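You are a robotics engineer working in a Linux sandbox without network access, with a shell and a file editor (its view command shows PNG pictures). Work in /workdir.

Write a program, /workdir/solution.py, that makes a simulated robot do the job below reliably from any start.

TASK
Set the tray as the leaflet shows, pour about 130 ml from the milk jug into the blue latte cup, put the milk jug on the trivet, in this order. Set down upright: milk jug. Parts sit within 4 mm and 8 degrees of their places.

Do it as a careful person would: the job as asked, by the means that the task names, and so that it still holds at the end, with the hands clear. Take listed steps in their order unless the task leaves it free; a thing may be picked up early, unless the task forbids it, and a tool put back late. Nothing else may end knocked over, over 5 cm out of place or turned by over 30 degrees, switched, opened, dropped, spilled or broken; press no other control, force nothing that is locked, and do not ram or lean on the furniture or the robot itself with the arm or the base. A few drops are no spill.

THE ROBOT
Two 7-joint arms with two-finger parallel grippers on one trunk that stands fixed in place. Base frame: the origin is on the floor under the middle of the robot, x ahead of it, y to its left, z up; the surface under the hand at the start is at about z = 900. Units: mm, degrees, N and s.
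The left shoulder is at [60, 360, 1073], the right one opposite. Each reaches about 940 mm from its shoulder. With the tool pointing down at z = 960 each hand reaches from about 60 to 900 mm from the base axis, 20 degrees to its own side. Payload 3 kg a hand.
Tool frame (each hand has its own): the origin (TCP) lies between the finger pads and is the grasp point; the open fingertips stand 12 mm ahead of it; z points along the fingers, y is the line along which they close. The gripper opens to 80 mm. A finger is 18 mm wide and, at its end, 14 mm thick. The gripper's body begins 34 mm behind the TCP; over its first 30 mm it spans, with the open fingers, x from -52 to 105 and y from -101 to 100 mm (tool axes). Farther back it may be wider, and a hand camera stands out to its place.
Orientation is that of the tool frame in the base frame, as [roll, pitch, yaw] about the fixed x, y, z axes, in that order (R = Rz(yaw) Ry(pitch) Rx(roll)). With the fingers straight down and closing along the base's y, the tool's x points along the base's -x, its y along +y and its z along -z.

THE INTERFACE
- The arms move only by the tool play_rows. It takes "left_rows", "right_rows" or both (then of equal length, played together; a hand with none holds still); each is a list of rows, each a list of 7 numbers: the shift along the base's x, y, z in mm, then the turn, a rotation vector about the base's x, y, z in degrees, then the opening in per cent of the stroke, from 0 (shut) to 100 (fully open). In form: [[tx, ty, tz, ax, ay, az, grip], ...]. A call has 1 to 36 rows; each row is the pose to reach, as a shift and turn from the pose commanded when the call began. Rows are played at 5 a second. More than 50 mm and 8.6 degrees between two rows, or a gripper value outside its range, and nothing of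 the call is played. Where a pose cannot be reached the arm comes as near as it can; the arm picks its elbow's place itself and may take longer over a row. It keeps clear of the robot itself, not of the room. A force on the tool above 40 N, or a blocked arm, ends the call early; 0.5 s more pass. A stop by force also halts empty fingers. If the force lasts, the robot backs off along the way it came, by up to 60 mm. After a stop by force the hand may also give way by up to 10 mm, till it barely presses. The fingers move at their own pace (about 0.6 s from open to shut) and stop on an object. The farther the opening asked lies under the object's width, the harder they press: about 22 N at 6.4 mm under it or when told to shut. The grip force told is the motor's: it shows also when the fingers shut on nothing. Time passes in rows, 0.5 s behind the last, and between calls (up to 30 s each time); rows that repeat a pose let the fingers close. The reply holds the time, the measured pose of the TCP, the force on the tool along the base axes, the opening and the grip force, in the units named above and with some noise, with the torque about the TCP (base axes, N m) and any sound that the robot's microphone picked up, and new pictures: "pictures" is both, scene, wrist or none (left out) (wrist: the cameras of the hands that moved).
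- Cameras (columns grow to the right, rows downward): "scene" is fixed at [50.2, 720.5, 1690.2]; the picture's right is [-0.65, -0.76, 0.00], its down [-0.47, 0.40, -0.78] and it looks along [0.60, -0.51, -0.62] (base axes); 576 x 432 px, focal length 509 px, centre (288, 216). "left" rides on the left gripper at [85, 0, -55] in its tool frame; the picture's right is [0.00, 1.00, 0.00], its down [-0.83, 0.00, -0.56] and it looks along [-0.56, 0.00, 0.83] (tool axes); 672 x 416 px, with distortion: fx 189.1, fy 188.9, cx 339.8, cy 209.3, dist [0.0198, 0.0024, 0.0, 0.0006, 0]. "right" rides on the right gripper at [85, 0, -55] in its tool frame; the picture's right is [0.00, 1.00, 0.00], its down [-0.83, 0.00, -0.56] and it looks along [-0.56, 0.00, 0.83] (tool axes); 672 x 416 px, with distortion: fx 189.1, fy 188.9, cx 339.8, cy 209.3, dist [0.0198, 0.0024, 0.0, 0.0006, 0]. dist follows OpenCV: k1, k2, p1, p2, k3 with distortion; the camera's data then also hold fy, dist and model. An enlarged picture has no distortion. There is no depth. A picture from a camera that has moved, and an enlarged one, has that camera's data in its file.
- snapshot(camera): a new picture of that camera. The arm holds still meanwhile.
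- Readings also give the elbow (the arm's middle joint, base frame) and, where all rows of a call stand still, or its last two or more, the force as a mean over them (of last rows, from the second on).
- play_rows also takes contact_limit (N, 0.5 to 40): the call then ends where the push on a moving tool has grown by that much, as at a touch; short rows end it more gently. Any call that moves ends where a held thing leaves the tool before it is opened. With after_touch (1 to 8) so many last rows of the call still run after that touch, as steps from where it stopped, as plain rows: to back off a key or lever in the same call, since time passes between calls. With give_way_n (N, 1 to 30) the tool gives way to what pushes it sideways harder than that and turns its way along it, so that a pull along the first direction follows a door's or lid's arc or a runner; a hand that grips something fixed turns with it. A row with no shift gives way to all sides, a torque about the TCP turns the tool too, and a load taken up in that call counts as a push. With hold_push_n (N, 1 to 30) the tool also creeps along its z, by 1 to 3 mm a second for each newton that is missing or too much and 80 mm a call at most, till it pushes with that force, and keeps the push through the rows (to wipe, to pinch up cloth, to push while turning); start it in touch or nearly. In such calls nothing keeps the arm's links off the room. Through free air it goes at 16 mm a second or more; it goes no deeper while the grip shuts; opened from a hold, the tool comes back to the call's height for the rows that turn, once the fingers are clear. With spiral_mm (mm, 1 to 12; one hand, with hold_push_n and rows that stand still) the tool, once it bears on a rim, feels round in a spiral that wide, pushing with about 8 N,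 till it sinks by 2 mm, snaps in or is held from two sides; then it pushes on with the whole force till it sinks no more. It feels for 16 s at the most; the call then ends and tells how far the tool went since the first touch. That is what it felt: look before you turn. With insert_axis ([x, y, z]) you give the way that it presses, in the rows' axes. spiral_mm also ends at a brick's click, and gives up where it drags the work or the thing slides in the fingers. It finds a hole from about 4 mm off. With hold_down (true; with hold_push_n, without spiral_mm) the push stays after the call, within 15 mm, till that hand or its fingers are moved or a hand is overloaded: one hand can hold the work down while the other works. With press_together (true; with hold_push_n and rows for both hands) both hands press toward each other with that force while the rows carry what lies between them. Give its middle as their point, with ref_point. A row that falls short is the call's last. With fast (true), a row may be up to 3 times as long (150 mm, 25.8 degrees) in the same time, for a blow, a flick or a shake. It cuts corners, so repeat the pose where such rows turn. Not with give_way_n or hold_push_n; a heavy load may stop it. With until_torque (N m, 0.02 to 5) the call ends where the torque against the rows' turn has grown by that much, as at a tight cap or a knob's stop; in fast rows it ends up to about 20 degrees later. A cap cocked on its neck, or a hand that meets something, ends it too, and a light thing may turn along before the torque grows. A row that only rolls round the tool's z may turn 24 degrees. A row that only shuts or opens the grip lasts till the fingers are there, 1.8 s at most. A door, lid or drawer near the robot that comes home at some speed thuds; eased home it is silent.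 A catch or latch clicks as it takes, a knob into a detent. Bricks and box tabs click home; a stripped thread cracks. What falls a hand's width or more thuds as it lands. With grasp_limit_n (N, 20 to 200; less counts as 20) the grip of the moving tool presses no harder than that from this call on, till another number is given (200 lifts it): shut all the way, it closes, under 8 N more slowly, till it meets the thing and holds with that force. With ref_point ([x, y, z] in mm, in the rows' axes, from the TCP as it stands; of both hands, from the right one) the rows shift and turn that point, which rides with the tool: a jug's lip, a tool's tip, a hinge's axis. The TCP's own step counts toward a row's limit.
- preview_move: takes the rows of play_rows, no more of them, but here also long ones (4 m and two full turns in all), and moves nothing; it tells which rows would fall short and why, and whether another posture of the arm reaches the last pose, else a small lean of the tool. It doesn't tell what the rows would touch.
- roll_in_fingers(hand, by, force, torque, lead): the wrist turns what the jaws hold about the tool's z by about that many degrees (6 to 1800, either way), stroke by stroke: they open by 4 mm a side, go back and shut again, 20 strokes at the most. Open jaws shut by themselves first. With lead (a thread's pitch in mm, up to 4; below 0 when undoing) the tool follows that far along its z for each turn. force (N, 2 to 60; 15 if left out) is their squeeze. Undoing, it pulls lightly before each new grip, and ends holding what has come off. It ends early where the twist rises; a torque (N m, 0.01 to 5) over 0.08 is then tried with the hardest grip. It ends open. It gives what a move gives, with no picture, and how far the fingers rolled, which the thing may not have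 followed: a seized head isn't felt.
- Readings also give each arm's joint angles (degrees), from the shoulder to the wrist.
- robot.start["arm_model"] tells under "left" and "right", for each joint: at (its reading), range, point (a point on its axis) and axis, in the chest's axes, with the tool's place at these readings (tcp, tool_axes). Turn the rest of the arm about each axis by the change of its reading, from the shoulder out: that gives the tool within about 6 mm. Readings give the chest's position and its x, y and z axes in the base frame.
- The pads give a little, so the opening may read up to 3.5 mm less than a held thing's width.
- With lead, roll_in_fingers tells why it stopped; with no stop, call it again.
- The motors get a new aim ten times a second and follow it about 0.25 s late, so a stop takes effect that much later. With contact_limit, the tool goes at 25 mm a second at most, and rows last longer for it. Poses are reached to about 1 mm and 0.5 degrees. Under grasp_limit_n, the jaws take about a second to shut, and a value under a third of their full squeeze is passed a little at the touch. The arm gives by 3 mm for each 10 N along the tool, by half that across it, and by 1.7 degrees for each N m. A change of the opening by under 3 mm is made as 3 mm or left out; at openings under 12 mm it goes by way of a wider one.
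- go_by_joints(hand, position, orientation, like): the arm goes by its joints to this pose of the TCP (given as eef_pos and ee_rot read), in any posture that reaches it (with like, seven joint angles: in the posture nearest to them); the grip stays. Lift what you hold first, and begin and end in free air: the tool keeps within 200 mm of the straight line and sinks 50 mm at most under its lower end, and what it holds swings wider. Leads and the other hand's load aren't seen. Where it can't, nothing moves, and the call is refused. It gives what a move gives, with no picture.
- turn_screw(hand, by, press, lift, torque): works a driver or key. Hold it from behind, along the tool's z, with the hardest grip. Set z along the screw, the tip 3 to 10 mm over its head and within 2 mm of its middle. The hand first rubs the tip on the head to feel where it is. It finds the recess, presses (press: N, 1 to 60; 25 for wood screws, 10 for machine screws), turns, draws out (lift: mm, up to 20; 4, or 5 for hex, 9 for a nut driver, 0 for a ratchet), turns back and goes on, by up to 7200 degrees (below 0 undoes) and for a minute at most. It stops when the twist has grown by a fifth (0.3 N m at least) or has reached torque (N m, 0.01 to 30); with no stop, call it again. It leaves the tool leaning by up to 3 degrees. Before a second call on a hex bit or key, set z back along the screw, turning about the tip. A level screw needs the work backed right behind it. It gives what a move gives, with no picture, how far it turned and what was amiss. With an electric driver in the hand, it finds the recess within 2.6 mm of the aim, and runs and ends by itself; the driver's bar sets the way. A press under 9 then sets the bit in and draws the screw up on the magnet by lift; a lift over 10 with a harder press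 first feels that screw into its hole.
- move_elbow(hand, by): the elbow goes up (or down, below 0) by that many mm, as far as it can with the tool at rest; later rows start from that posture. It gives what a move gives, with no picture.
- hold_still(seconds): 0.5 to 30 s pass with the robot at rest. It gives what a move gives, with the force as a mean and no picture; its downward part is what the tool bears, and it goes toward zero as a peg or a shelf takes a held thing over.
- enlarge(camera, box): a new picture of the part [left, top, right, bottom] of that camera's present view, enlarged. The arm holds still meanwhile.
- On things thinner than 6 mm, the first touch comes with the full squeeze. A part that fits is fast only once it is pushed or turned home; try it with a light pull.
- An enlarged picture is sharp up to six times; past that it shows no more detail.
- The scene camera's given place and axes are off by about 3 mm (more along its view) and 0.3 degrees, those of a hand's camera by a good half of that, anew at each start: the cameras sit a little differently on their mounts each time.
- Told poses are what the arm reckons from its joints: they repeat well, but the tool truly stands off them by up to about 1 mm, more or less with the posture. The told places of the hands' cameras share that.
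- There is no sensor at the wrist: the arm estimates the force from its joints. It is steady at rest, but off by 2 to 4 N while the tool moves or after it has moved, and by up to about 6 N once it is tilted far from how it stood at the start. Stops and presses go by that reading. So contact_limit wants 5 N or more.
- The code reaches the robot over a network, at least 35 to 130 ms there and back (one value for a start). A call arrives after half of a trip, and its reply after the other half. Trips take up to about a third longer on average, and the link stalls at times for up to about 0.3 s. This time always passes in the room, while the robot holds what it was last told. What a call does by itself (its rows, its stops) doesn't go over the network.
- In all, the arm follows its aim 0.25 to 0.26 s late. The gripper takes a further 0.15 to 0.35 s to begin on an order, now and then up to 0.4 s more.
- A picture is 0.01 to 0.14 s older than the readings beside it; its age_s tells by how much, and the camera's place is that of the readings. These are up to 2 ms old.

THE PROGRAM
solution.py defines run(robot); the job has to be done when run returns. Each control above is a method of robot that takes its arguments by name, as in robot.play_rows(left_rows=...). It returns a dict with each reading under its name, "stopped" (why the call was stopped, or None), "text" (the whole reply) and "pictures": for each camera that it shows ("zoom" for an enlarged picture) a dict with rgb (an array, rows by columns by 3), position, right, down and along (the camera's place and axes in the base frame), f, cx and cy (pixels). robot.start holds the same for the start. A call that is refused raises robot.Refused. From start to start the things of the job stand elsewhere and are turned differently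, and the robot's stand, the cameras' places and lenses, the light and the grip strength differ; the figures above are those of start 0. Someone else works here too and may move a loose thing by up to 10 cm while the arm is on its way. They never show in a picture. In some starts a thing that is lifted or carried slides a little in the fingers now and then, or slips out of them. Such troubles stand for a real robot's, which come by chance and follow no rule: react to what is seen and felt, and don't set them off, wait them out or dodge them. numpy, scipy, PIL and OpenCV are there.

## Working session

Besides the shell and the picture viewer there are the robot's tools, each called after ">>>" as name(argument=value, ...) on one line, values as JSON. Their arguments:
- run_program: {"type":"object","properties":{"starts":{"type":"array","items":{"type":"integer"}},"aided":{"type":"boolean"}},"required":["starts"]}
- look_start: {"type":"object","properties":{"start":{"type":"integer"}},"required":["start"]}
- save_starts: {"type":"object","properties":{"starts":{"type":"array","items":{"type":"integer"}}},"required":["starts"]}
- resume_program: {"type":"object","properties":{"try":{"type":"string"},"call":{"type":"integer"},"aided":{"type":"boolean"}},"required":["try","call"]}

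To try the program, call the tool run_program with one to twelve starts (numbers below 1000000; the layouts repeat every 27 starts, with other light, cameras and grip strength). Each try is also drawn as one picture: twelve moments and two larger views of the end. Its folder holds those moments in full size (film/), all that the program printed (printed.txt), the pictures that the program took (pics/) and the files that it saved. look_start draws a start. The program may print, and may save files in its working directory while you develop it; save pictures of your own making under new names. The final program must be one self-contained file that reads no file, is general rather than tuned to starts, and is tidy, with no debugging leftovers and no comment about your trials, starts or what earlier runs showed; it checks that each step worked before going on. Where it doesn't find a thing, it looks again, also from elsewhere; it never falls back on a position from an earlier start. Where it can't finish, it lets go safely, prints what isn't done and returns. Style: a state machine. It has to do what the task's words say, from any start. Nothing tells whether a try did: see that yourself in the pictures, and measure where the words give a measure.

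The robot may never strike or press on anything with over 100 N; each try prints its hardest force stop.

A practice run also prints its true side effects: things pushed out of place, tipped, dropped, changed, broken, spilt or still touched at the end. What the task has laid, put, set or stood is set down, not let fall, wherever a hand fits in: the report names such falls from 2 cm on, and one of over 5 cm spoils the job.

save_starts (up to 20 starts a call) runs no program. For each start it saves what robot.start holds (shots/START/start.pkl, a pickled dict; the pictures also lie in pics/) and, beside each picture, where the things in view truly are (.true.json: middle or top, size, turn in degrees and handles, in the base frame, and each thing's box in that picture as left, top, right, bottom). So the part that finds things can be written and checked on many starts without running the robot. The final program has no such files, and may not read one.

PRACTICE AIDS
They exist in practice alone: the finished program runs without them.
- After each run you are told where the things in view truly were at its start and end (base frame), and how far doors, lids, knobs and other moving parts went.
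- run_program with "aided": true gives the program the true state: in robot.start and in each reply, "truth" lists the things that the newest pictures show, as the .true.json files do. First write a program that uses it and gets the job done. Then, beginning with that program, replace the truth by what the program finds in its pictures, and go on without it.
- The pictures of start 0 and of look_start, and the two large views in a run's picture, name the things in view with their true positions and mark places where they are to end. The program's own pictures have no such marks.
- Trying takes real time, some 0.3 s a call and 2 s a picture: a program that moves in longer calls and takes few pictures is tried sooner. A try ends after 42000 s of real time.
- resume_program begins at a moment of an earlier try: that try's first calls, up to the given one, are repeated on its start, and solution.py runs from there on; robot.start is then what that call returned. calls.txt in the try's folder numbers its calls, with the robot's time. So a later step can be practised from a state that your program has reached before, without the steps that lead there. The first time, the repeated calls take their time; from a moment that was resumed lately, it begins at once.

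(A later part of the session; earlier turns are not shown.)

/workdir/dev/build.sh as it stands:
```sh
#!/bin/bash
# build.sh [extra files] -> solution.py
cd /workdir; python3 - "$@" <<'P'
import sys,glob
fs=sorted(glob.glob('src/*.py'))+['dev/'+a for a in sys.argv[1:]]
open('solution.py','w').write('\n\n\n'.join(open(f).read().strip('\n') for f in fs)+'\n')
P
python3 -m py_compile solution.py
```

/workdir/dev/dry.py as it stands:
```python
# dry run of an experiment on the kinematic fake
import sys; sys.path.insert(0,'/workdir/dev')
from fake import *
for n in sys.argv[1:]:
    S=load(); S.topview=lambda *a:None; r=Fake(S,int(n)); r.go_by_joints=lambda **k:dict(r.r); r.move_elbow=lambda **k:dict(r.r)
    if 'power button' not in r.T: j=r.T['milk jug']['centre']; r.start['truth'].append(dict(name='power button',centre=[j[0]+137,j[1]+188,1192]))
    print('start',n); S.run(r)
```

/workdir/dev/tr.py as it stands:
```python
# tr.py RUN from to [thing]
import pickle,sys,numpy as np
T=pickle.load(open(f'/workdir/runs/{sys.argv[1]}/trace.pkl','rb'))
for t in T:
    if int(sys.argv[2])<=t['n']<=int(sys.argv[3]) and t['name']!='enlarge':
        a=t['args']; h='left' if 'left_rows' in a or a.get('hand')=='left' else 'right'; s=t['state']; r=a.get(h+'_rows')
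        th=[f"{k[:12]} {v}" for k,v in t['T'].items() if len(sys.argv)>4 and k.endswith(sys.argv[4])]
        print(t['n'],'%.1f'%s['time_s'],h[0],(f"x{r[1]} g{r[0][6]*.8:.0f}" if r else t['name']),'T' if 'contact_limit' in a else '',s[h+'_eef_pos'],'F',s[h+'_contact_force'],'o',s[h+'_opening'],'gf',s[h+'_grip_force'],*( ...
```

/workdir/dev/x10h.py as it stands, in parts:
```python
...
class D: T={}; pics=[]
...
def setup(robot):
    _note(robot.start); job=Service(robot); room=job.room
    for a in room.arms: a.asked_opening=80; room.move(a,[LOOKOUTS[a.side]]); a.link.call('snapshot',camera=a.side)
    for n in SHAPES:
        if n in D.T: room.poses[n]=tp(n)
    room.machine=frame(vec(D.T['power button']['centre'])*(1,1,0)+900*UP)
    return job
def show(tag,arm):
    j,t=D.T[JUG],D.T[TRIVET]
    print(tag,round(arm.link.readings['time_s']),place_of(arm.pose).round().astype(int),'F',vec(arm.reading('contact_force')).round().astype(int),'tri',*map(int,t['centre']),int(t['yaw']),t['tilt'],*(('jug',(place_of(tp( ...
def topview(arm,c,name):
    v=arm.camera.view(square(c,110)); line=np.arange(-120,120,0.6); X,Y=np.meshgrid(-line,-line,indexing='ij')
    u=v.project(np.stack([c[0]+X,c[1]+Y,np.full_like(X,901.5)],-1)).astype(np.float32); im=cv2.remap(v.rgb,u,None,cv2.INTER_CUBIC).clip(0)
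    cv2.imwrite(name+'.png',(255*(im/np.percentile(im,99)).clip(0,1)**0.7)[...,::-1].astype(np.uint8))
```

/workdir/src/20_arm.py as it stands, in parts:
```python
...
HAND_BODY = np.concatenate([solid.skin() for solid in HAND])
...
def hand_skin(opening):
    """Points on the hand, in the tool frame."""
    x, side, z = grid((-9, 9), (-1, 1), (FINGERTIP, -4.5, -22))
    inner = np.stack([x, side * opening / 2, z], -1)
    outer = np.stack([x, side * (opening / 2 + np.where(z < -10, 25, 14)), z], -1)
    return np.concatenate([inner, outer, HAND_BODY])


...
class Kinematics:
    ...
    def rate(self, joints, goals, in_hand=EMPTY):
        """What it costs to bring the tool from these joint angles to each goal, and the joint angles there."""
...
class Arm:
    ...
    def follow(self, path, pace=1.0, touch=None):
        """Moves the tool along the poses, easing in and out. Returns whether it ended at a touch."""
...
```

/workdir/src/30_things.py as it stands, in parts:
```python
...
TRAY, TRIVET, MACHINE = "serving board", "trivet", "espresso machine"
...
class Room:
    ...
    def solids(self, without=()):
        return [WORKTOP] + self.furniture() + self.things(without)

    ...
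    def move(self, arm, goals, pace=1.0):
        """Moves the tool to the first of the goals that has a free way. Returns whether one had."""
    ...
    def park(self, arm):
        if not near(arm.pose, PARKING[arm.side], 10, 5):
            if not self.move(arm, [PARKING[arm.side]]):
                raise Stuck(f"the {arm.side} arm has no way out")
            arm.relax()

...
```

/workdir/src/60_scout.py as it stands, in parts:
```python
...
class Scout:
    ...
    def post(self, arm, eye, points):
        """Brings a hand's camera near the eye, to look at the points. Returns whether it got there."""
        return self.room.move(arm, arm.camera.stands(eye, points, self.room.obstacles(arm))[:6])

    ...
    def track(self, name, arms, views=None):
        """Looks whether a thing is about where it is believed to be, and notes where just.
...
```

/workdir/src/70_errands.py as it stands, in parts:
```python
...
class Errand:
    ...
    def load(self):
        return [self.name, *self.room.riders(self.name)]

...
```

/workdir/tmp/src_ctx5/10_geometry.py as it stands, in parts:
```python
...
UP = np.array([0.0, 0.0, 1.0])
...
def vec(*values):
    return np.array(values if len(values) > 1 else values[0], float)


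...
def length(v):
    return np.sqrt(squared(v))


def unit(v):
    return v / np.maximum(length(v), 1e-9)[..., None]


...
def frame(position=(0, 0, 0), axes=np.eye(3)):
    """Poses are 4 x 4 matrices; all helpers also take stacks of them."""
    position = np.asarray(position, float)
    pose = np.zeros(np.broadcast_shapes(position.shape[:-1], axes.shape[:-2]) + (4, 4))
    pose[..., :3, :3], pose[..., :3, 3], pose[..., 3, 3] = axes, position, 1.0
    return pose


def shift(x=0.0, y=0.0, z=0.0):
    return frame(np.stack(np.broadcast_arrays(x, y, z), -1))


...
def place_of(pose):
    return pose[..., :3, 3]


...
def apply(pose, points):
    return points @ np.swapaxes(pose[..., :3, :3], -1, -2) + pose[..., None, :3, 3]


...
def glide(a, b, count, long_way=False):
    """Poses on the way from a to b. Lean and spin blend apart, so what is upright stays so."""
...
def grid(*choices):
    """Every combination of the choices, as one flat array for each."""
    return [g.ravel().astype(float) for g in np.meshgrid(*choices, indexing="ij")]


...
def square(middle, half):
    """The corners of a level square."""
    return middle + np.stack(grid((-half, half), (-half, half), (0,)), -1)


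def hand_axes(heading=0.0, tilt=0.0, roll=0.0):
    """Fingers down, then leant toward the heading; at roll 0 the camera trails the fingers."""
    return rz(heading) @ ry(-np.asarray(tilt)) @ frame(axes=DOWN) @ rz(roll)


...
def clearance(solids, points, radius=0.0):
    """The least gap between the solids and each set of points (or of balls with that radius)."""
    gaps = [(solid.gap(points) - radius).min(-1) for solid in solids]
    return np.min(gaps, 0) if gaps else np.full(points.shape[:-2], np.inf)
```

>>> run_program(starts=[3,18], aided=true)

```text
start 3: the program crashed; ended at 19 s after 14 calls; force stops 0; side effects: none; picture: runs/023_start3/film.png
truly, at the start (base frame, mm): serving board middle [485.0, 225.0, 908.0], turned -92.0 degrees; latte saucer middle [560.0, -66.0, 920.0], turned -90.0 degrees; blue latte cup middle [666.0, 290.0, 932.0], turned 104.0 degrees; biscuit dish middle [596.0, -301.0, 918.0], turned -113.0 degrees; sugar dish middle [652.0, -205.0, 915.0], turned -84.0 degrees; almond biscuit middle [466.0, -304.0, 915.0], turned -118.0 degrees; sugar lump middle [461.0, -206.0, 918.0], turned 119.0 degrees; latte spoon middle [440.0, -97.0, 923.0], turned -90.0 degrees; milk jug middle [666.0, 127.0, 955.0], turned -113.0 degrees; trivet middle [747.0, -74.0, 904.0], turned -46.0 degrees; dose dial middle [793.0, 281.0, 1176.0], turned to 60.0 degrees (shut 0.0, open 60.0); power button middle [802.0, 324.0, 1192.0], slid to -0.0 (shut 0.0, open 2.0); program button middle [799.0, 236.0, 1180.0], slid to -0.0 (shut 0.0, open 2.0); grind button middle [796.0, 324.0, 1168.0], slid to -0.0 (shut 0.0, open 2.0); one-cup button middle [799.0, 205.0, 1180.0], slid to -0.0 (shut 0.0, open 2.0); two-cup button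 middle [799.0, 174.0, 1180.0], slid to -0.0 (shut 0.0, open 2.0)
truly, at the end (base frame, mm): serving board middle [485.0, 225.0, 908.0], turned -92.0 degrees; latte saucer middle [560.0, -66.0, 920.0], turned -90.0 degrees; blue latte cup middle [666.0, 290.0, 932.0], turned 104.0 degrees; biscuit dish middle [596.0, -301.0, 918.0], turned -113.0 degrees; sugar dish middle [652.0, -205.0, 915.0], turned -84.0 degrees; almond biscuit middle [466.0, -304.0, 915.0], turned -118.0 degrees; sugar lump middle [461.0, -206.0, 918.0], turned 119.0 degrees; latte spoon middle [440.0, -97.0, 923.0], turned -90.0 degrees; milk jug middle [666.0, 127.0, 955.0], turned -113.0 degrees; trivet middle [743.0, -8.0, 904.0], turned -43.0 degrees; steam wand middle [807.0, 153.0, 1097.0], turned to -0.0 degrees (shut 0.0, open 45.0); knock box middle [997.0, -2.0, 935.0], turned -77.0 degrees; crockery board middle [522.0, -138.0, 909.0], turned -90.0 degrees; drip tray middle [824.0, 281.0, 935.0], turned -90.0 degrees; top coffee cabinet drawer middle [605.0, 200.0, 771.0], slid to 0.0 (shut 0.0, open 475.0); wooden knock box stand middle [1024.0, 1.0, 931.0], turned -80.0 degrees
truly, parts that move: dose dial turns from 0 (shut) to 60 (open) degrees: 60 at the start, 60 to 60 on the way, 60 at the end; power button slides from 0 (shut) to 2 (open) mm: -0 at the start, -0 to -0 on the way, -0 at the end; program button slides from 0 (shut) to 2 (open) mm: -0 at the start, -0 to -0 on the way, -0 at the end; grind button slides from 0 (shut) to 2 (open) mm: -0 at the start, -0 to -0 on the way, -0 at the end; one-cup button slides from 0 (shut) to 2 (open) mm: -0 at the start, -0 to -0 on the way, -0 at the end; two-cup button slides from 0 (shut) to 2 (open) mm: -0 at the start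, -0 to -0 on the way, -0 at the end; steam wand turns from 0 (shut) to 45 (open) degrees: -0 at the start, -0 to -0 on the way, -0 at the end; steam dial turns from 0 (shut) to 60 (open) degrees: 0 at the start, 0 to 0 on the way, 0 at the end
overlap 26 dir [0. 1. 0.]
(15, np.float64(120.0))
down 12 [748 -69 923] F [1 1 7] tri 748 -74 905 -46 1
drag 13 [748 -56 922] F [ 2  0 12] tri 748 -61 904 -44 0
drag 14 [747 -41 922] F [ 0 -2 15] tri 746 -46 904 -44 0
drag 15 [747 -29 922] F [-4 -7 19] tri 746 -34 904 -44 0
drag 16 [748 -12 922] F [ 1 -4 23] tri 746 -20 904 -44 0
drag 17 [747  -1 922] F [-4 -7 26] tri 745 -9 904 -43 0
Traceback (most recent call last):
  File "solution.py", line 2014, in run
    right.follow(frame(30*UP)@right.pose,0.4); show('off',right)
    ~~~~~~~~~~~~^^^^^^^^^^^^^^^^^^^^^^^^^^^^^
  File "solution.py", line 495, in follow
    raise Stuck(f"the {self.side} arm fell short")
<run_path>.Stuck: the right arm fell short

start 18: the program crashed; ended at 19 s after 14 calls; force stops 0; side effects: none; picture: runs/023_start18/film.png
truly, at the start (base frame, mm): serving board middle [539.0, 232.0, 908.0], turned -88.0 degrees; latte saucer middle [633.0, -65.0, 920.0], turned 4.0 degrees; blue latte cup middle [726.0, 284.0, 932.0], turned 110.0 degrees; biscuit dish middle [647.0, -210.0, 921.0], turned -91.0 degrees; sugar dish middle [458.0, -225.0, 919.0], turned 7.0 degrees; almond biscuit middle [655.0, -288.0, 920.0], turned 51.0 degrees; sugar lump middle [607.0, -323.0, 908.0], turned 15.0 degrees; latte spoon middle [495.0, -109.0, 923.0], turned -91.0 degrees; milk jug middle [714.0, 125.0, 955.0], turned -112.0 degrees; trivet middle [857.0, -71.0, 904.0], turned 69.0 degrees; one-cup button middle [849.0, 205.0,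 1180.0], slid to -0.0 (shut 0.0, open 2.0); program button middle [849.0, 236.0, 1180.0], slid to -0.0 (shut 0.0, open 2.0); dose dial middle [843.0, 281.0, 1176.0], turned to 60.0 degrees (shut 0.0, open 60.0); two-cup button middle [849.0, 174.0, 1180.0], slid to -0.0 (shut 0.0, open 2.0); power button middle [852.0, 324.0, 1192.0], slid to -0.0 (shut 0.0, open 2.0); grind button middle [846.0, 324.0, 1168.0], slid to -0.0 (shut 0.0, open 2.0)
truly, at the end (base frame, mm): serving board middle [539.0, 232.0, 908.0], turned -88.0 degrees; latte saucer middle [633.0, -65.0, 920.0], turned 4.0 degrees; blue latte cup middle [726.0, 284.0, 932.0], turned 110.0 degrees; biscuit dish middle [647.0, -210.0, 921.0], turned -91.0 degrees; sugar dish middle [458.0, -225.0, 919.0], turned 7.0 degrees; almond biscuit middle [655.0, -288.0, 920.0], turned 51.0 degrees; sugar lump middle [607.0, -323.0, 908.0], turned 15.0 degrees; latte spoon middle [495.0, -109.0, 923.0], turned -91.0 degrees; milk jug middle [714.0, 125.0, 955.0], turned -112.0 degrees; trivet middle [855.0, -18.0, 904.0], turned 70.0 degrees; knock box middle [1047.0, -2.0, 935.0], turned -77.0 degrees; steam wand middle [857.0, 153.0, 1097.0], turned to -0.0 degrees (shut 0.0, open 45.0); wooden knock box stand middle [1074.0, 1.0, 931.0], turned -80.0 degrees; coffee leveller middle [1125.0, 45.0, 971.0], turned -70.0 degrees; drip tray middle [874.0, 281.0, 935.0], turned -90.0 degrees; drip grid middle [890.0, 281.0, 959.0], turned -90.0 degrees
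truly, parts that move: one-cup button slides from 0 (shut) to 2 (open) mm: -0 at the start, -0 to -0 on the way, -0 at the end; program button slides from 0 (shut) to 2 (open) mm: -0 at the start, -0 to -0 on the way, -0 at the end; dose dial turns from 0 (shut) to 60 (open) degrees: 60 at the start, 60 to 60 on the way, 60 at the end; two-cup button slides from 0 (shut) to 2 (open) mm: -0 at the start, -0 to -0 on the way, -0 at the end; power button slides from 0 (shut) to 2 (open) mm: -0 at the start, -0 to -0 on the way, -0 at the end; grind button slides from 0 (shut) to 2 (open) mm: -0 at the start, -0 to -0 on the way, -0 at the end; steam wand turns from 0 (shut) to 45 (open) degrees: -0 at the start, -0 to -0 on the way, -0 at the end
overlap 14 dir [0. 1. 0.]
(30, np.float64(0.0))
down 12 [858 -66 923] F [1 0 6] tri 858 -71 904 70 0
drag 13 [857 -52 923] F [ 0 -5  7] tri 856 -57 904 69 0
drag 14 [857 -39 923] F [-1 -5 13] tri 857 -44 904 69 0
drag 15 [857 -24 923] F [-1 -5 16] tri 856 -31 904 70 0
drag 16 [858 -10 923] F [-3 -5 18] tri 856 -20 904 70 0
drag 17 [858   3 923] F [-2 -8 19] tri 856 -18 904 70 0
Traceback (most recent call last):
  File "solution.py", line 2014, in run
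    right.follow(frame(30*UP)@right.pose,0.4); show('off',right)
    ~~~~~~~~~~~~^^^^^^^^^^^^^^^^^^^^^^^^^^^^^
  File "solution.py", line 495, in follow
    raise Stuck(f"the {self.side} arm fell short")
<run_path>.Stuck: the right arm fell short
```

```bash
cd /workdir && python3 -c "
import cv2,numpy as np
ims=[cv2.imread(f'runs/023_start{s}/film.png') for s in (3,18)]
cv2.imwrite('tmp/a.png',np.hstack([im[600:,640:] for im in ims]))"
```

```text
(no output)
```

View /workdir/tmp/a.png

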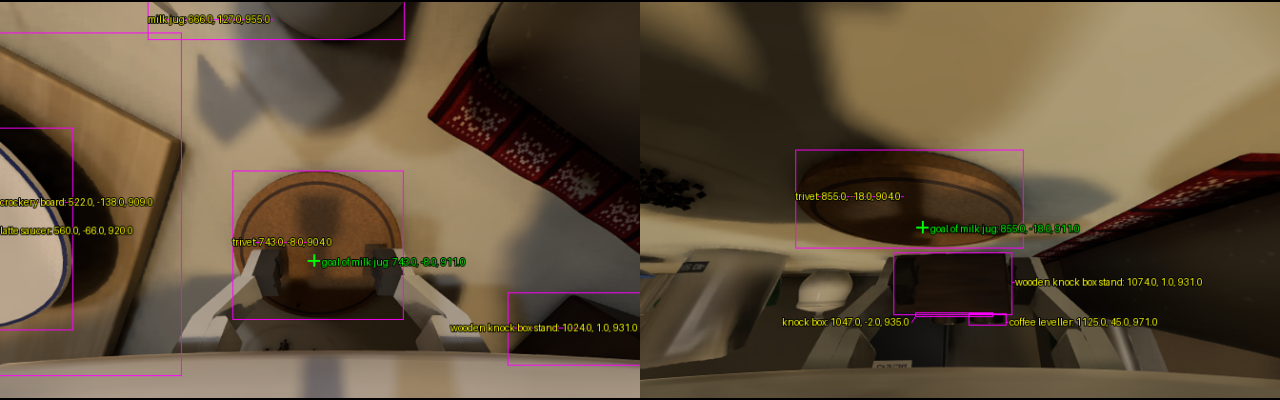

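```bash
cd /workdir && cat > dev/x11.py <<'P'
def run(robot):
    job=setup(robot); room,scout=job.room,job.scout; left,right=room.arms
    c0=place_of(room.poses[TRIVET]); heap=place_of(room.machine)+(-34,-447,0); d=unit(c0-heap); depth=79-length(c0-heap); print('overlap',round(depth),'dir',d)
    room.park(left)
    def look(name):
        scout.post(right,c0+(-90,-60,300),square(c0,120)); topview(right,c0,name)
    def drag(move,name):
        c=vec(D.T[TRIVET]['centre'])*(1,1,0)+900*UP; best=None
        for lean in (0,15,30,45):
            for r,roll in zip(*grid(range(0,360,30),(0,180))):
                P=frame(c)@hand_axes(r,lean,roll); low=apply(P,hand_skin(40))[:,2].min(); P=shift(z=908-low)@P
                if P[2,3]>926 or apply(P,HAND_BODY)[:,2].min()<920: continue
                Q=frame(move)@P
                c1,q=right.kinematics.rate(right.joints,P[None]); cost=c1[0]+right.kinematics.track(q[0],glide(P,Q,5)[None])[1][0]+lean/100
                if clearance(room.solids([TRIVET])[1:],apply(np.array([P,Q]),hand_skin(40))).min()>0 and (best is None or cost<best[0]): best=cost,P,lean,r
        P=best[1]; right.asked_opening=40
        if not room.move(right,[shift(z=25)@P]): print('no way'); return
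        right.follow(shift(z=-2)@P,0.3); show(f'down {best[2]}',right)
        right.follow(frame(move)@right.pose,0.15); show('drag',right)
        right.follow(frame(30*UP)@right.pose,0.4); show('off',right)
        look(name); show('end',right)
    drag(45*d,'t0'); drag(25*d,'t1'); drag(-25*d,'t2')
P
export OMP_NUM_THREADS=1; bash dev/build.sh x10h.py x11.py; python3 dev/dry.py 9 22 2>&1 | grep -v "drag\|off\|wait"
```

```text
start 9
overlap 30 dir [0.4 0.9 0. ]
down 15 10 [ 836 -227  920] F [0 0 0] tri 836 -227 904 -105 0
end 15 [ 767 -283 1158] F [0 0 0] tri 836 -227 904 -105 0
down 15 18 [ 836 -227  920] F [0 0 0] tri 836 -227 904 -105 0
end 23 [ 767 -283 1158] F [0 0 0] tri 836 -227 904 -105 0
down 15 26 [ 836 -227  920] F [0 0 0] tri 836 -227 904 -105 0
end 30 [ 767 -283 1158] F [0 0 0] tri 836 -227 904 -105 0
start 22
overlap 30 dir [-0.1  1.   0. ]
down 15 8 [ 765 -124  920] F [0 0 0] tri 765 -124 904 -41 0
end 13 [ 759 -183 1145] F [0 0 0] tri 765 -124 904 -41 0
down 15 16 [ 765 -124  920] F [0 0 0] tri 765 -124 904 -41 0
end 20 [ 759 -183 1144] F [0 0 0] tri 765 -124 904 -41 0
down 15 23 [ 765 -124  920] F [0 0 0] tri 765 -124 904 -41 0
end 27 [ 759 -183 1144] F [0 0 0] tri 765 -124 904 -41 0
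```

>>> run_program(starts=[9,22], aided=true)

```text
start 9: the program ran to its end; ended at 40 s after 24 calls; force stops 0; side effects: none; picture: runs/024_start9/film.png
truly, at the start (base frame, mm): serving board middle [539.0, 60.0, 908.0], turned -87.0 degrees; latte saucer middle [630.0, -227.0, 920.0], turned -94.0 degrees; blue latte cup middle [726.0, 134.0, 932.0], turned 110.0 degrees; biscuit dish middle [685.0, -439.0, 921.0], turned 29.0 degrees; sugar dish middle [588.0, -343.0, 919.0], turned 166.0 degrees; almond biscuit middle [594.0, -421.0, 920.0], turned -40.0 degrees; sugar lump middle [673.0, -367.0, 918.0], turned -110.0 degrees; latte spoon middle [508.0, -250.0, 923.0], turned -94.0 degrees; milk jug middle [715.0, -14.0, 955.0], turned -118.0 degrees; trivet middle [836.0, -227.0, 904.0], turned -105.0 degrees; dose dial middle [843.0, 131.0, 1176.0], turned to 60.0 degrees (shut 0.0, open 60.0); power button middle [852.0, 174.0, 1192.0], slid to -0.0 (shut 0.0, open 2.0); grind button middle [846.0, 174.0, 1168.0], slid to -0.0 (shut 0.0, open 2.0); program button middle [849.0, 86.0, 1180.0], slid to -0.0 (shut 0.0, open 2.0); one-cup button middle [849.0, 55.0, 1180.0], slid to -0.0 (shut 0.0, open 2.0); two-cup button middle [849.0, 24.0, 1180.0], slid to -0.0 (shut 0.0, open 2.0)
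truly, at the end (base frame, mm): serving board middle [539.0, 60.0, 908.0], turned -87.0 degrees; latte saucer middle [630.0, -227.0, 920.0], turned -94.0 degrees; blue latte cup middle [726.0, 134.0, 932.0], turned 110.0 degrees; biscuit dish middle [685.0, -439.0, 921.0], turned 29.0 degrees; sugar dish middle [588.0, -343.0, 919.0], turned 166.0 degrees; almond biscuit middle [594.0, -421.0, 920.0], turned -40.0 degrees; sugar lump middle [673.0, -367.0, 918.0], turned -110.0 degrees; latte spoon middle [508.0, -250.0, 923.0], turned -94.0 degrees; milk jug middle [715.0, -14.0, 955.0], turned -118.0 degrees; trivet middle [853.0, -186.0, 904.0], turned -106.0 degrees; steam dial middle [918.0, -26.0, 1185.0], turned to 0.0 degrees (shut 0.0, open 60.0); steam wand middle [857.0, 3.0, 1097.0], turned to -0.0 degrees (shut 0.0, open 45.0); steam wand joint middle [867.0, 7.0, 1144.0], turned to -0.0 degrees (shut 0.0, open 50.0); crockery board middle [587.0, -296.0, 909.0], turned -94.0 degrees; two-cup button middle [849.0, 24.0, 1180.0], slid to -0.0 (shut 0.0, open 2.0); small milk jug middle [983.0, -409.0, 945.0], turned -70.0 degrees
truly, parts that move: dose dial turns from 0 (shut) to 60 (open) degrees: 60 at the start, 60 to 60 on the way, 60 at the end; power button slides from 0 (shut) to 2 (open) mm: -0 at the start, -0 to -0 on the way, -0 at the end; grind button slides from 0 (shut) to 2 (open) mm: -0 at the start, -0 to -0 on the way, -0 at the end; program button slides from 0 (shut) to 2 (open) mm: -0 at the start, -0 to -0 on the way, -0 at the end; one-cup button slides from 0 (shut) to 2 (open) mm: -0 at the start, -0 to -0 on the way, -0 at the end; two-cup button slides from 0 (shut) to 2 (open) mm: -0 at the start, -0 to -0 on the way, -0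 at the end; steam wand turns from 0 (shut) to 45 (open) degrees: -0 at the start, -0 to -0 on the way, -0 at the end; steam dial turns from 0 (shut) to 60 (open) degrees: 0 at the start, 0 to 0 on the way, 0 at the end
overlap 30 dir [0.4 0.9 0. ]
down 15 14 [ 837 -227  923] F [ 0 -1  7] tri 836 -227 905 -104 1
drag 16 [ 853 -185  922] F [-4 -1  6] tri 852 -186 904 -105 0
off 18 [ 852 -185  950] F [-1 -1  0] tri 852 -186 905 -105 1
end 20 [ 767 -283 1158] F [-1 -1  0] tri 852 -186 905 -105 1
down 15 25 [ 852 -186  922] F [-2  0  6] tri 853 -186 904 -105 0
drag 26 [ 861 -164  922] F [-2 -1  2] tri 861 -164 904 -106 0
off 28 [ 861 -163  950] F [-2 -1  1] tri 861 -164 904 -106 0
end 30 [ 768 -282 1158] F [-2  0  1] tri 861 -164 904 -106 0
down 15 35 [ 861 -164  922] F [-4  0  6] tri 861 -164 904 -106 0
drag 37 [ 852 -186  922] F [1 0 5] tri 853 -186 904 -106 0
off 38 [ 852 -188  950] F [-3 -1  1] tri 853 -186 904 -106 0
end 40 [ 766 -282 1158] F [-1  0  0] tri 853 -186 904 -106 0

start 22: the program ran to its end; ended at 37 s after 24 calls; force stops 0; side effects: none; picture: runs/024_start22/film.png
truly, at the start (base frame, mm): serving board middle [505.0, 160.0, 908.0], turned -90.0 degrees; latte saucer middle [592.0, -92.0, 920.0], turned 93.0 degrees; blue latte cup middle [676.0, 234.0, 932.0], turned 110.0 degrees; biscuit dish middle [429.0, -259.0, 921.0], turned 5.0 degrees; sugar dish middle [572.0, -251.0, 919.0], turned 105.0 degrees; almond biscuit middle [516.0, -315.0, 920.0], turned 3.0 degrees; sugar lump middle [539.0, -198.0, 918.0], turned -32.0 degrees; latte spoon middle [443.0, -154.0, 923.0], turned -90.0 degrees; milk jug middle [665.0, 86.0, 955.0], turned -118.0 degrees; trivet middle [765.0, -124.0, 904.0], turned -41.0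 degrees; dose dial middle [793.0, 231.0, 1176.0], turned to 60.0 degrees (shut 0.0, open 60.0); power button middle [802.0, 274.0, 1192.0], slid to -0.0 (shut 0.0, open 2.0); grind button middle [796.0, 274.0, 1168.0], slid to -0.0 (shut 0.0, open 2.0); program button middle [799.0, 186.0, 1180.0], slid to -0.0 (shut 0.0, open 2.0); one-cup button middle [799.0, 155.0, 1180.0], slid to -0.0 (shut 0.0, open 2.0); two-cup button middle [799.0, 124.0, 1180.0], slid to -0.0 (shut 0.0, open 2.0)
truly, at the end (base frame, mm): serving board middle [505.0, 160.0, 908.0], turned -90.0 degrees; latte saucer middle [592.0, -92.0, 920.0], turned 93.0 degrees; blue latte cup middle [676.0, 234.0, 932.0], turned 110.0 degrees; biscuit dish middle [429.0, -259.0, 921.0], turned 5.0 degrees; sugar dish middle [572.0, -251.0, 919.0], turned 105.0 degrees; almond biscuit middle [516.0, -315.0, 920.0], turned 3.0 degrees; sugar lump middle [539.0, -198.0, 918.0], turned -32.0 degrees; latte spoon middle [443.0, -154.0, 923.0], turned -90.0 degrees; milk jug middle [665.0, 86.0, 955.0], turned -118.0 degrees; trivet middle [763.0, -81.0, 904.0], turned -41.0 degrees; steam dial middle [868.0, 74.0, 1185.0], turned to 0.0 degrees (shut 0.0, open 60.0); small milk jug middle [933.0, -309.0, 945.0], turned -70.0 degrees; steam wand middle [807.0, 103.0, 1097.0], turned to -0.0 degrees (shut 0.0, open 45.0); two-cup button middle [799.0, 124.0, 1180.0], slid to -0.0 (shut 0.0, open 2.0); crockery board middle [525.0, -195.0, 909.0], turned -90.0 degrees; knock box middle [997.0, -52.0, 935.0], turned -77.0 degrees
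truly, parts that move: dose dial turns from 0 (shut) to 60 (open) degrees: 60 at the start, 60 to 60 on the way, 60 at the end; power button slides from 0 (shut) to 2 (open) mm: -0 at the start, -0 to -0 on the way, -0 at the end; grind button slides from 0 (shut) to 2 (open) mm: -0 at the start, -0 to -0 on the way, -0 at the end; program button slides from 0 (shut) to 2 (open) mm: -0 at the start, -0 to -0 on the way, -0 at the end; one-cup button slides from 0 (shut) to 2 (open) mm: -0 at the start, -0 to -0 on the way, -0 at the end; two-cup button slides from 0 (shut) to 2 (open) mm: -0 at the start, -0 to -0 on the way, -0 at the end; steam wand turns from 0 (shut) to 45 (open) degrees: -0 at the start, -0 to -0 on the way, -0 at the end; steam dial turns from 0 (shut) to 60 (open) degrees: 0 at the start, 0 to 0 on the way, 0 at the end
overlap 30 dir [-0.1  1.   0. ]
down 15 11 [ 765 -124  923] F [-1  0  6] tri 765 -124 904 -41 1
drag 14 [763 -80 923] F [-3  0  3] tri 763 -81 904 -41 0
off 15 [762 -80 951] F [-2  0 -1] tri 762 -80 905 -41 1
end 17 [ 760 -184 1144] F [-1  3 -2] tri 762 -80 905 -41 1
down 15 22 [762 -80 923] F [-3  2  5] tri 763 -80 904 -41 0
drag 24 [760 -56 923] F [ 0 -1  5] tri 762 -57 904 -41 0
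off 25 [760 -55 950] F [-4  0  0] tri 762 -57 904 -41 0
end 27 [ 759 -183 1144] F [-4  1 -1] tri 762 -57 904 -41 0
down 15 32 [762 -56 923] F [-4  0  2] tri 762 -57 904 -41 0
drag 33 [764 -81 923] F [-2  3  3] tri 763 -81 904 -41 0
off 34 [763 -81 950] F [-2  0 -2] tri 763 -81 904 -41 0
end 37 [ 759 -183 1145] F [-5  0 -1] tri 763 -81 904 -41 0
```

```bash
cd /workdir && python3 -c "
import cv2,numpy as np
cv2.imwrite('tmp/a.png',np.vstack([np.hstack([cv2.imread(f'runs/024_start{s}/t{i}.png')[20:330] for i in (0,1,2)]) for s in (9,22)]))"
```

```text
(no output)
```

View /workdir/tmp/a.png

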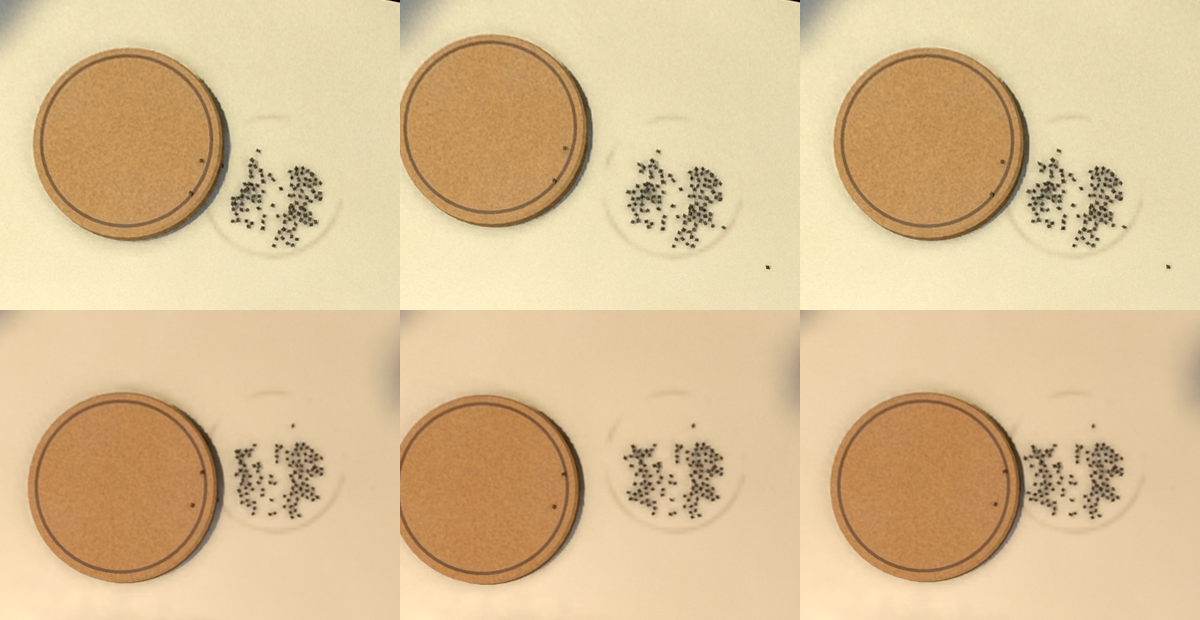

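```bash
cd /workdir; for s in 5 3 18 13; do echo == $s; grep -A14 "carry jug right o 2" runs/018_start$s/dev.txt | head -15 | cut -c1-150; done
```

```text
== 5
379  519.7 carry jug right o 2.8 q [ 29  32  30 103 117  46  29]
381  530.5 set_down jug right o 2.8 q [ 13  52  14  68 114  40  42]
382  530.5   #173 track trivet r None  moved 0.0 err [ 1.8  0.6 -0.3] tilt 0.3/0 
385  535.3   #175 track trivet lr True 0.54/0.12/0.56/0.12 moved 3.5 err [-1.3  2.4 -0.3] tilt 0.3/0 
387  535.3   #177 track jug lr True 0.64/0.30/0.64/0.30 moved 0.7 err [ 1.4 -0.1 -0. ] tilt 0.2/0 yaw 0.4 held o=2.8
390  541.7   stopped: stopped in row 2 (right hand): the force on the tool changed by as much as was asked; the commanded pose now lies on the row's l
392  544.6 check jug right o 15.8 q [ 10  46  14  81 117  47  36]
394  544.6   #179 track trivet lr True 0.55/0.14/0.57/0.14 moved 1.8 err [-0.3  0.9 -0.6] tilt 0.3/0 
396  544.6   #181 track jug lr True 0.57/0.28/0.58/0.29 moved 2.0 err [ 1.6  0.2 -0. ] tilt 0.4/0 yaw 0.7 
396  544.6   placed jug True [2.  0.6 0.  0.4] TRUE [-2.5 -2.2  0. ] yaw 0.0 tilt 0
396  544.6 inspect inspection
400  556.0   #183 track tray lr True 0.75/0.29/0.75/0.29 moved 1.9 err [-0.4  0.3 -0.7] tilt 0.2/0 yaw 0.7 
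402  556.0   #185 track saucer lr True 0.81/0.35/0.82/0.35 moved 0.6 err [-0.6  0.4  0.3] tilt 0.2/0 
404  556.0   #187 track green lr True 0.69/0.38/0.70/0.39 moved 0.8 err [ 0.   0.1 -0.6] tilt 0.8/0 
406  556.0   #189 track biscuit lr True 0.80/0.52/0.81/0.53 moved 0.4 err [ 0.1  0.6 -0.4] tilt 0.4/0 
== 3
371  500.0 carry jug right o 2.9 q [ 26  17  34 124 124  55  25]
373  510.3 set_down jug right o 2.9 q [  6  22  15 118 132  54  22]
374  510.3   #168 track trivet r None  moved 0.0 err [-1.4  0.8 -1.2] tilt 0.2/0 
377  514.2   #170 track trivet lr True 0.61/0.14/0.57/0.12 moved 0.6 err [-0.8  0.5 -1.3] tilt 0.2/0 
379  514.2   #172 track jug lr True 0.65/0.31/0.65/0.31 moved 0.8 err [ 1.2 -0.2  1. ] tilt 0.2/0 yaw 0.5 held o=2.9
382  520.7   stopped: stopped in row 2 (right hand): the force on the tool changed by as much as was asked; the commanded pose now lies on the row's l
383  522.3   TRUTH MOVED trivet [749.0, -75.0, 905.0] [754.0, -82.0, 905.0] yaw -46.0 -44.0 tilt 2
384  523.7   TRUTH MOVED trivet [754.0, -82.0, 905.0] [769.0, -102.0, 906.0] yaw -44.0 -33.0 tilt 2
384  523.7 check jug right o 15.7 q [  3  19  14 125 129  60  22]
386  523.7   #174 track trivet lr False 0.17/-0.06/0.31/0.01 moved 0.0 err [-22.8  28.5  -3.3] tilt 0.2/2 
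390  531.6   #176 track trivet lr False 0.17/-0.06/0.23/-0.03 moved 0.0 err [-22.8  28.5  -3.3] tilt 0.2/2 
394  535.5   #178 spot trivet False 0.09! 0.06! 0.01! |  cpu 0.8
398  542.0   #180 spot trivet False 0.22* 0.09! 0.00! 0.00! |  cpu 1.1
408  549.2   #188 spot trivet False 0.20! 0.14* 0.07! 0.00! |  cpu 4.1
408  549.2 SETBACK can't find the trivet
== 18
376  505.4 carry jug right o 2.9 q [ 18  25  39 117 116  55  28]
378  516.6 set_down jug right o 2.9 q [ -1  39  21  93 114  52  35]
379  516.6   #168 track trivet r None  moved 0.0 err [-1.9  0.1 -1.2] tilt 0.4/0 
382  521.5   #170 track trivet lr True 0.50/0.10/0.51/0.10 moved 2.5 err [-2.7  2.4 -1.2] tilt 0.3/0 
384  521.5   #172 track jug lr True 0.60/0.28/0.60/0.28 moved 4.5 err [ 1.5 -1.2  0.6] tilt 1.9/2 yaw -0.4 held o=2.9
386  527.0   stopped: stopped in row 2 (right hand): the force on the tool changed by as much as was asked; the commanded pose now lies on the row's l
388  530.0   TRUTH MOVED trivet [858.0, -71.0, 904.0] [851.0, -82.0, 904.0] yaw 70.0 81.0 tilt 0
388  530.0 check jug right o 15.8 q [ -3  36  19 101 116  56  30]
390  530.0   #174 track trivet lr True 0.11/-0.08/0.42/0.05 moved 13.1 err [-2.4  3.7 -1.1] tilt 0.3/0 
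392  530.0   #176 track jug lr True 0.44/0.15/0.55/0.26 moved 6.9 err [ 2.1 -0.7  0.9] tilt 0.3/0 yaw 0.0 
392  530.0   placed jug False [6.4 2.  0.  0.3] TRUE [-1.7 -6.3  0. ] yaw 0.0 tilt 0
392  530.0 SETBACK the milk jug doesn't sit right
392  530.0 recover jug right o 15.8 q [ -3  36  19 101 116  56  30]
392  530.0 search jug right o 15.8 q [ -3  36  19 101 116  56  30]
392  530.0 approach jug left o 20.2 q [ 19  20  12  67 -12  80 -89]
== 13
381  501.6 carry jug right o 2.8 q [ 28  18  28 123 126  54  24]
383  512.5 set_down jug right o 2.8 q [  9  35   8  97 119  54  36]
384  512.5   #175 track trivet r None  moved 0.0 err [15.1 23.6 -4. ] tilt 0.5/3 
387  517.5   #177 track trivet lr False 0.10/-0.08/0.10/-0.03 moved 0.0 err [15.1 23.6 -4. ] tilt 0.5/3 
387  517.5 SETBACK the trivet is not where it was
387  517.5 recover jug right o 2.8 q [  9  35   8  97 119  54  36]
389  517.5   #179 track jug lr True 0.63/0.30/0.63/0.29 moved 0.6 err [ 2.5 -1.6  0.6] tilt 0.4/1 yaw 0.4 held o=2.8
389  517.5 search jug right o 2.8 q [  9  35   8  97 119  54  36]
392  521.4   #181 spot trivet False 0.01! 0.00! 0.00! |  cpu 0.5
395  524.0   #183 spot trivet False 0.02! 0.00! 0.00! 0.00! |  cpu 0.7
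404  528.7   #191 spot trivet False 0.10! 0.04! 0.00! |  cpu 1.2
404  528.7 SETBACK can't find the trivet
404  528.7 recover jug right o 2.8 q [  9  35   8  97 119  54  36]
406  528.7   #193 track jug lr True 0.62/0.29/0.62/0.29 moved 1.4 err [ 1.6 -1.5  0.7] tilt 0.2/1 yaw 0.5 held o=2.8
406  528.7 search jug right o 2.8 q [  9  35   8  97 119  54  36]
```

```bash
cd /workdir && for s in 5 3 18 13; do echo == $s; grep -B5 -A1 "SETBACK" runs/018_start$s/dev.txt | grep -v "jug\|trivet" | head -9 | cut -c1-170; done; grep -h "TRUTH MOVED" runs/017*/dev.txt runs/018*/dev.txt | grep -v "jug\|trivet" | head
```

```text
== 5
 75  105.5   #53 track saucer lr True 0.72/0.33/0.75/0.35 moved 0.4 err [  2.2 -17.9  -1.4] tilt 34.8/25 held o=1.0
 82  122.1 check saucer left o 24.0 q [ 26  16  -7 111 -28  70  50]
 84  122.1   #55 track tray lr True 0.44/0.07/0.45/0.07 moved 0.4 err [ 0.9 -0.5 -0.7] tilt 0.3/0 yaw -0.0 
 86  122.1   #57 track saucer lr True 0.30/0.02/0.68/0.37 moved 15.1 err [ 0.6 -0.6  0.4] tilt 0.2/0 
 86  122.1   placed saucer False [14.2  5.5  0.   0.2] TRUE [-14.   -2.    4.5] yaw 0.0 tilt 0
 86  122.1 SETBACK the latte saucer doesn't sit right
 86  122.1 recover saucer left o 24.0 q [ 26  16  -7 111 -28  70  50]
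== 3
102  142.6   #63 track green r True 0.56/0.25/0.57/0.25 moved 0.5 err [ 0.8 -0.   0.3] tilt 1.5/2 held o=55.7
107  151.7 check green right o 65.6 q [ 22  30  40 105 -70  52 -84]
108  151.7   #64 track tray r True 0.76/0.17/0.77/0.18 moved 1.1 err [-0.1  0.9 -0.7] tilt 0.4/0 yaw 0.8 
109  151.7   #65 track green r True 0.69/0.41/0.72/0.44 moved 2.0 err [ 0.5  0.1 -0.9] tilt 5.2/0 
109  151.7   placed green False [1.1 0.2 0.  5.2] TRUE [-0.2  0.7  0. ] yaw 0.0 tilt 0
109  151.7 SETBACK the biscuit dish doesn't sit right
109  151.7 recover green right o 65.6 q [ 22  30  40 105 -70  52 -84]
--
--
== 18
117  162.4   stopped: stopped in row 2 (right hand): the force on the tool changed by as much as was asked; the commanded pose now lies on the row's line, as far along as
119  165.7 check green right o 64.8 q [ 28  54  34  54 -24  84 -72]
120  165.7   #66 track tray r True 0.70/0.24/0.70/0.24 moved 0.2 err [ 0.7 -0.9 -0.5] tilt 0.2/0 yaw -0.4 
121  165.7   #67 track green r True 0.55/0.27/0.63/0.35 moved 3.8 err [-0.4  0.2 -0.9] tilt 8.6/8 
121  165.7   placed green False [0.5 2.6 0.  8.6] TRUE [2.3 1.3 3. ] yaw 0.0 tilt 8
121  165.7 SETBACK the biscuit dish doesn't sit right
121  165.7 recover green right o 64.8 q [ 28  54  34  54 -24  84 -72]
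--
--
== 13
181  248.6   #95 track lump l True 0.64/0.24/0.63/0.23 moved 0.3 err [-1.   0.5  1.5] tilt 0.4/3 yaw 3.1 held o=15.4
185  256.5 check lump left o 25.4 q [  0  16  29 112  -7  56  31]
186  256.5   #96 track tray l True 0.74/0.20/0.74/0.20 moved 0.2 err [ 0.8  0.  -0.5] tilt 0.1/0 yaw -0.0 
187  256.5   #97 track lump l True 0.83/0.55/0.83/0.55 moved 0.9 err [ 0.6 -0.1 -0.3] tilt 2.8/0 yaw 0.7 
187  256.5   placed lump False [0.6 0.  5.3 2.8] TRUE [ 1.  -0.   0.5] yaw -6.0 tilt 0
187  256.5 SETBACK the sugar lump doesn't sit right
187  256.5 recover lump left o 25.4 q [  0  16  29 112  -7  56  31]
--
153  206.2   TRUTH MOVED biscuit [655.0, -288.0, 920.0] [7843.0, -36852.0, -59990.0] yaw 51.0 52.0 tilt 1
102  129.7   TRUTH MOVED saucer [598.0, 340.0, 924.0] [599.0, 340.0, 921.0] yaw 161.0 162.0 tilt 0
150  196.2   TRUTH MOVED biscuit [645.0, -186.0, 920.0] [7893.0, -36802.0, -59990.0] yaw 52.0 52.0 tilt 0
```

```bash
cd /workdir && sed -n '14,32p' runs/018_start5/dev.txt | cut -c1-170; python3 dev/tr.py 018_start5 60 82 saucer | cut -c1-170; python3 - <<'P'
import pickle
T=pickle.load(open('runs/018_start13/trace.pkl','rb')); last=None
for t in T[:390]:
    v=t['T'].get('trivet')
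    if v!=last: print(t['n'],round(t['state']['time_s']),v,t['state']['right_eef_pos'])
    last=v
P
```

```text
 50   68.6 approach saucer left o 80.0 q [10 19  8 64 -3 97 17]
 54   77.0   #42 track saucer l True 0.78/0.50/0.78/0.50 moved 1.4 err [ 0.4 -0.2  0.3] tilt 0.3/0 
 56   79.0   #43 track saucer l True 0.75/0.43/0.74/0.42 moved 0.5 err [-0.1 -0.3  0.4] tilt 0.4/0 
 58   80.6   #44 track saucer l True 0.69/0.36/0.69/0.36 moved 0.4 err [-0.   0.1  0.4] tilt 0.3/0 
 58   80.6 take saucer left o 20.2 q [ 36  46  10  68 -34  75  22]
 64   90.5   #45 track saucer l True 0.76/0.33/0.76/0.33 moved 1.5 err [-2.1 -3.1  1.7] tilt 28.2/28 held o=1.0
 64   90.5 carry saucer left o 1.0 q [ 44  48   2  63 -46  85  24]
 65   95.7 set_down saucer left o 1.0 q [ 30  21  -9 105 -39  87  44]
 68   99.4   #47 track tray lr True 0.50/0.08/0.50/0.08 moved 0.7 err [ 1.1 -0.  -0.9] tilt 0.2/0 yaw -0.1 
 70   99.4   #49 track saucer lr True 0.76/0.33/0.80/0.39 moved 16.7 err [  0.6 -17.5  -2. ] tilt 35.2/23 held o=1.0
 73  105.5   #51 track tray lr True 0.44/0.06/0.44/0.06 moved 0.4 err [ 0.7 -0.1 -0.8] tilt 0.2/0 yaw -0.2 
 75  105.5   #53 track saucer lr True 0.72/0.33/0.75/0.35 moved 0.4 err [  2.2 -17.9  -1.4] tilt 34.8/25 held o=1.0
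 82  122.1 check saucer left o 24.0 q [ 26  16  -7 111 -28  70  50]
 84  122.1   #55 track tray lr True 0.44/0.07/0.45/0.07 moved 0.4 err [ 0.9 -0.5 -0.7] tilt 0.3/0 yaw -0.0 
 86  122.1   #57 track saucer lr True 0.30/0.02/0.68/0.37 moved 15.1 err [ 0.6 -0.6  0.4] tilt 0.2/0 
 86  122.1   placed saucer False [14.2  5.5  0.   0.2] TRUE [-14.   -2.    4.5] yaw 0.0 tilt 0
 86  122.1 SETBACK the latte saucer doesn't sit right
 86  122.1 recover saucer left o 24.0 q [ 26  16  -7 111 -28  70  50]
 86  122.1 search saucer left o 24.0 q [ 26  16  -7 111 -28  70  50]
60 82.7 l x1 g20  [654.1, -85.3, 953.5] F [1.9, -0.7, 1.3] o 20.2 gf 0.1 latte saucer ([696.0, -21.0, 920.0], 124.0, 0) 
61 84.0 l x2 g20 T [658.6, -77.5, 937.0] F [1.6, -3.1, -0.8] o 20.2 gf 0.1 latte saucer ([696.0, -21.0, 920.0], 124.0, 0) 
62 86.0 l x5 g0  [658.8, -77.2, 938.9] F [1.4, -1.0, 1.5] o 7.5 gf 33.9 latte saucer ([696.0, -20.0, 921.0], 124.0, 1) 
63 90.5 l x20 g0  [666.2, -67.6, 989.1] F [1.5, -0.7, -3.0] o 1.0 gf 33.9 latte saucer ([699.0, -17.0, 944.0], 126.0, 28) 
65 95.7 l x19 g0  [610.3, 284.9, 1003.5] F [3.2, -1.7, -2.9] o 1.0 gf 34.1 latte saucer ([599.0, 348.0, 964.0], 168.0, 23) 
66 99.4 r x15 g80  [508.6, 101.5, 1348.1] F [-1.0, 0.2, -0.5] o 80.0 gf 0.1 latte saucer ([599.0, 348.0, 964.0], 168.0, 23) 
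71 105.5 l x5 g0  [609.0, 293.8, 998.8] F [2.9, -2.3, -1.4] o 1.0 gf 34.4 latte saucer ([599.0, 357.0, 958.0], 172.0, 25) 
76 111.1 l x3 g0  [609.0, 288.5, 972.5] F [2.4, -2.3, 1.0] o 1.2 gf 33.5 latte saucer ([598.0, 354.0, 936.0], 171.0, 21) 
77 111.9 l x1 g0  [609.8, 289.3, 972.2] F [1.6, -2.6, 1.1] o 1.2 gf 33.6 latte saucer ([599.0, 355.0, 936.0], 172.0, 21) 
78 116.0 l x18 g0  [610.8, 284.3, 946.6] F [1.8, 0.2, 6.0] o 5.0 gf 34.1 latte saucer ([597.0, 354.0, 930.0], 170.0, 6) 
79 118.2 l x2 g14  [611.1, 285.1, 947.5] F [2.1, -2.4, 0.3] o 14.0 gf 0.0 latte saucer ([598.0, 354.0, 926.0], 170.0, 0) 
80 119.4 l x2 g19  [611.1, 284.2, 947.6] F [1.0, -2.9, 0.4] o 19.0 gf 0.0 latte saucer ([598.0, 354.0, 926.0], 170.0, 0) 
81 120.7 l x2 g24  [611.1, 284.2, 947.6] F [1.0, -2.9, 0.4] o 24.0 gf 0.1 latte saucer ([598.0, 354.0, 926.0], 170.0, 0) 
82 122.1 l x4 g24  [613.7, 259.1, 980.8] F [3.3, -0.1, -0.7] o 24.0 gf 0.1 latte saucer ([598.0, 354.0, 926.0], 170.0, 0) 
1 2 ([845.0, -76.0, 904.0], -176.0, 0) [534.7, -118.9, 1297.9]
76 100 ([832.0, -101.0, 906.0], 180.0, 3) [676.9, -129.8, 995.9]
```

```bash
cd /workdir && export OMP_NUM_THREADS=1; cat dev/ov.py; python3 dev/ov.py 018_start5 saucer 52 53
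```

```text
# ov.py RUN thing idx... : truth (red) and later belief (green) on the pictures
from b2 import *
L=load(sys.argv[1]); n=NAME[sys.argv[2]]; ims=[]; lab=[]
for i in map(int,sys.argv[3:]):
    e=L[i]; T={}
    for f in L[:i+1]: T.update(things(f))
    j=i+1
    while j<len(L)-1 and L[j]['call']==L[j-1]['call']+1 and L[j]['hand']!=e['hand'] and L[j]['tag']==e['tag']: j+=1
    B=L[min(j,len(L)-1)]['beliefs'].get(n)
    ims.append(overlay(view_of(e),LOOKS[n],[true_pose(T[n])]+([B] if B is not None else []),solids=blinds_of(e,n))); lab.append(f"{i} {e['hand']} {e['tag']}")
sheet(ims,min(len(ims),4),w=440,labels=lab)
```

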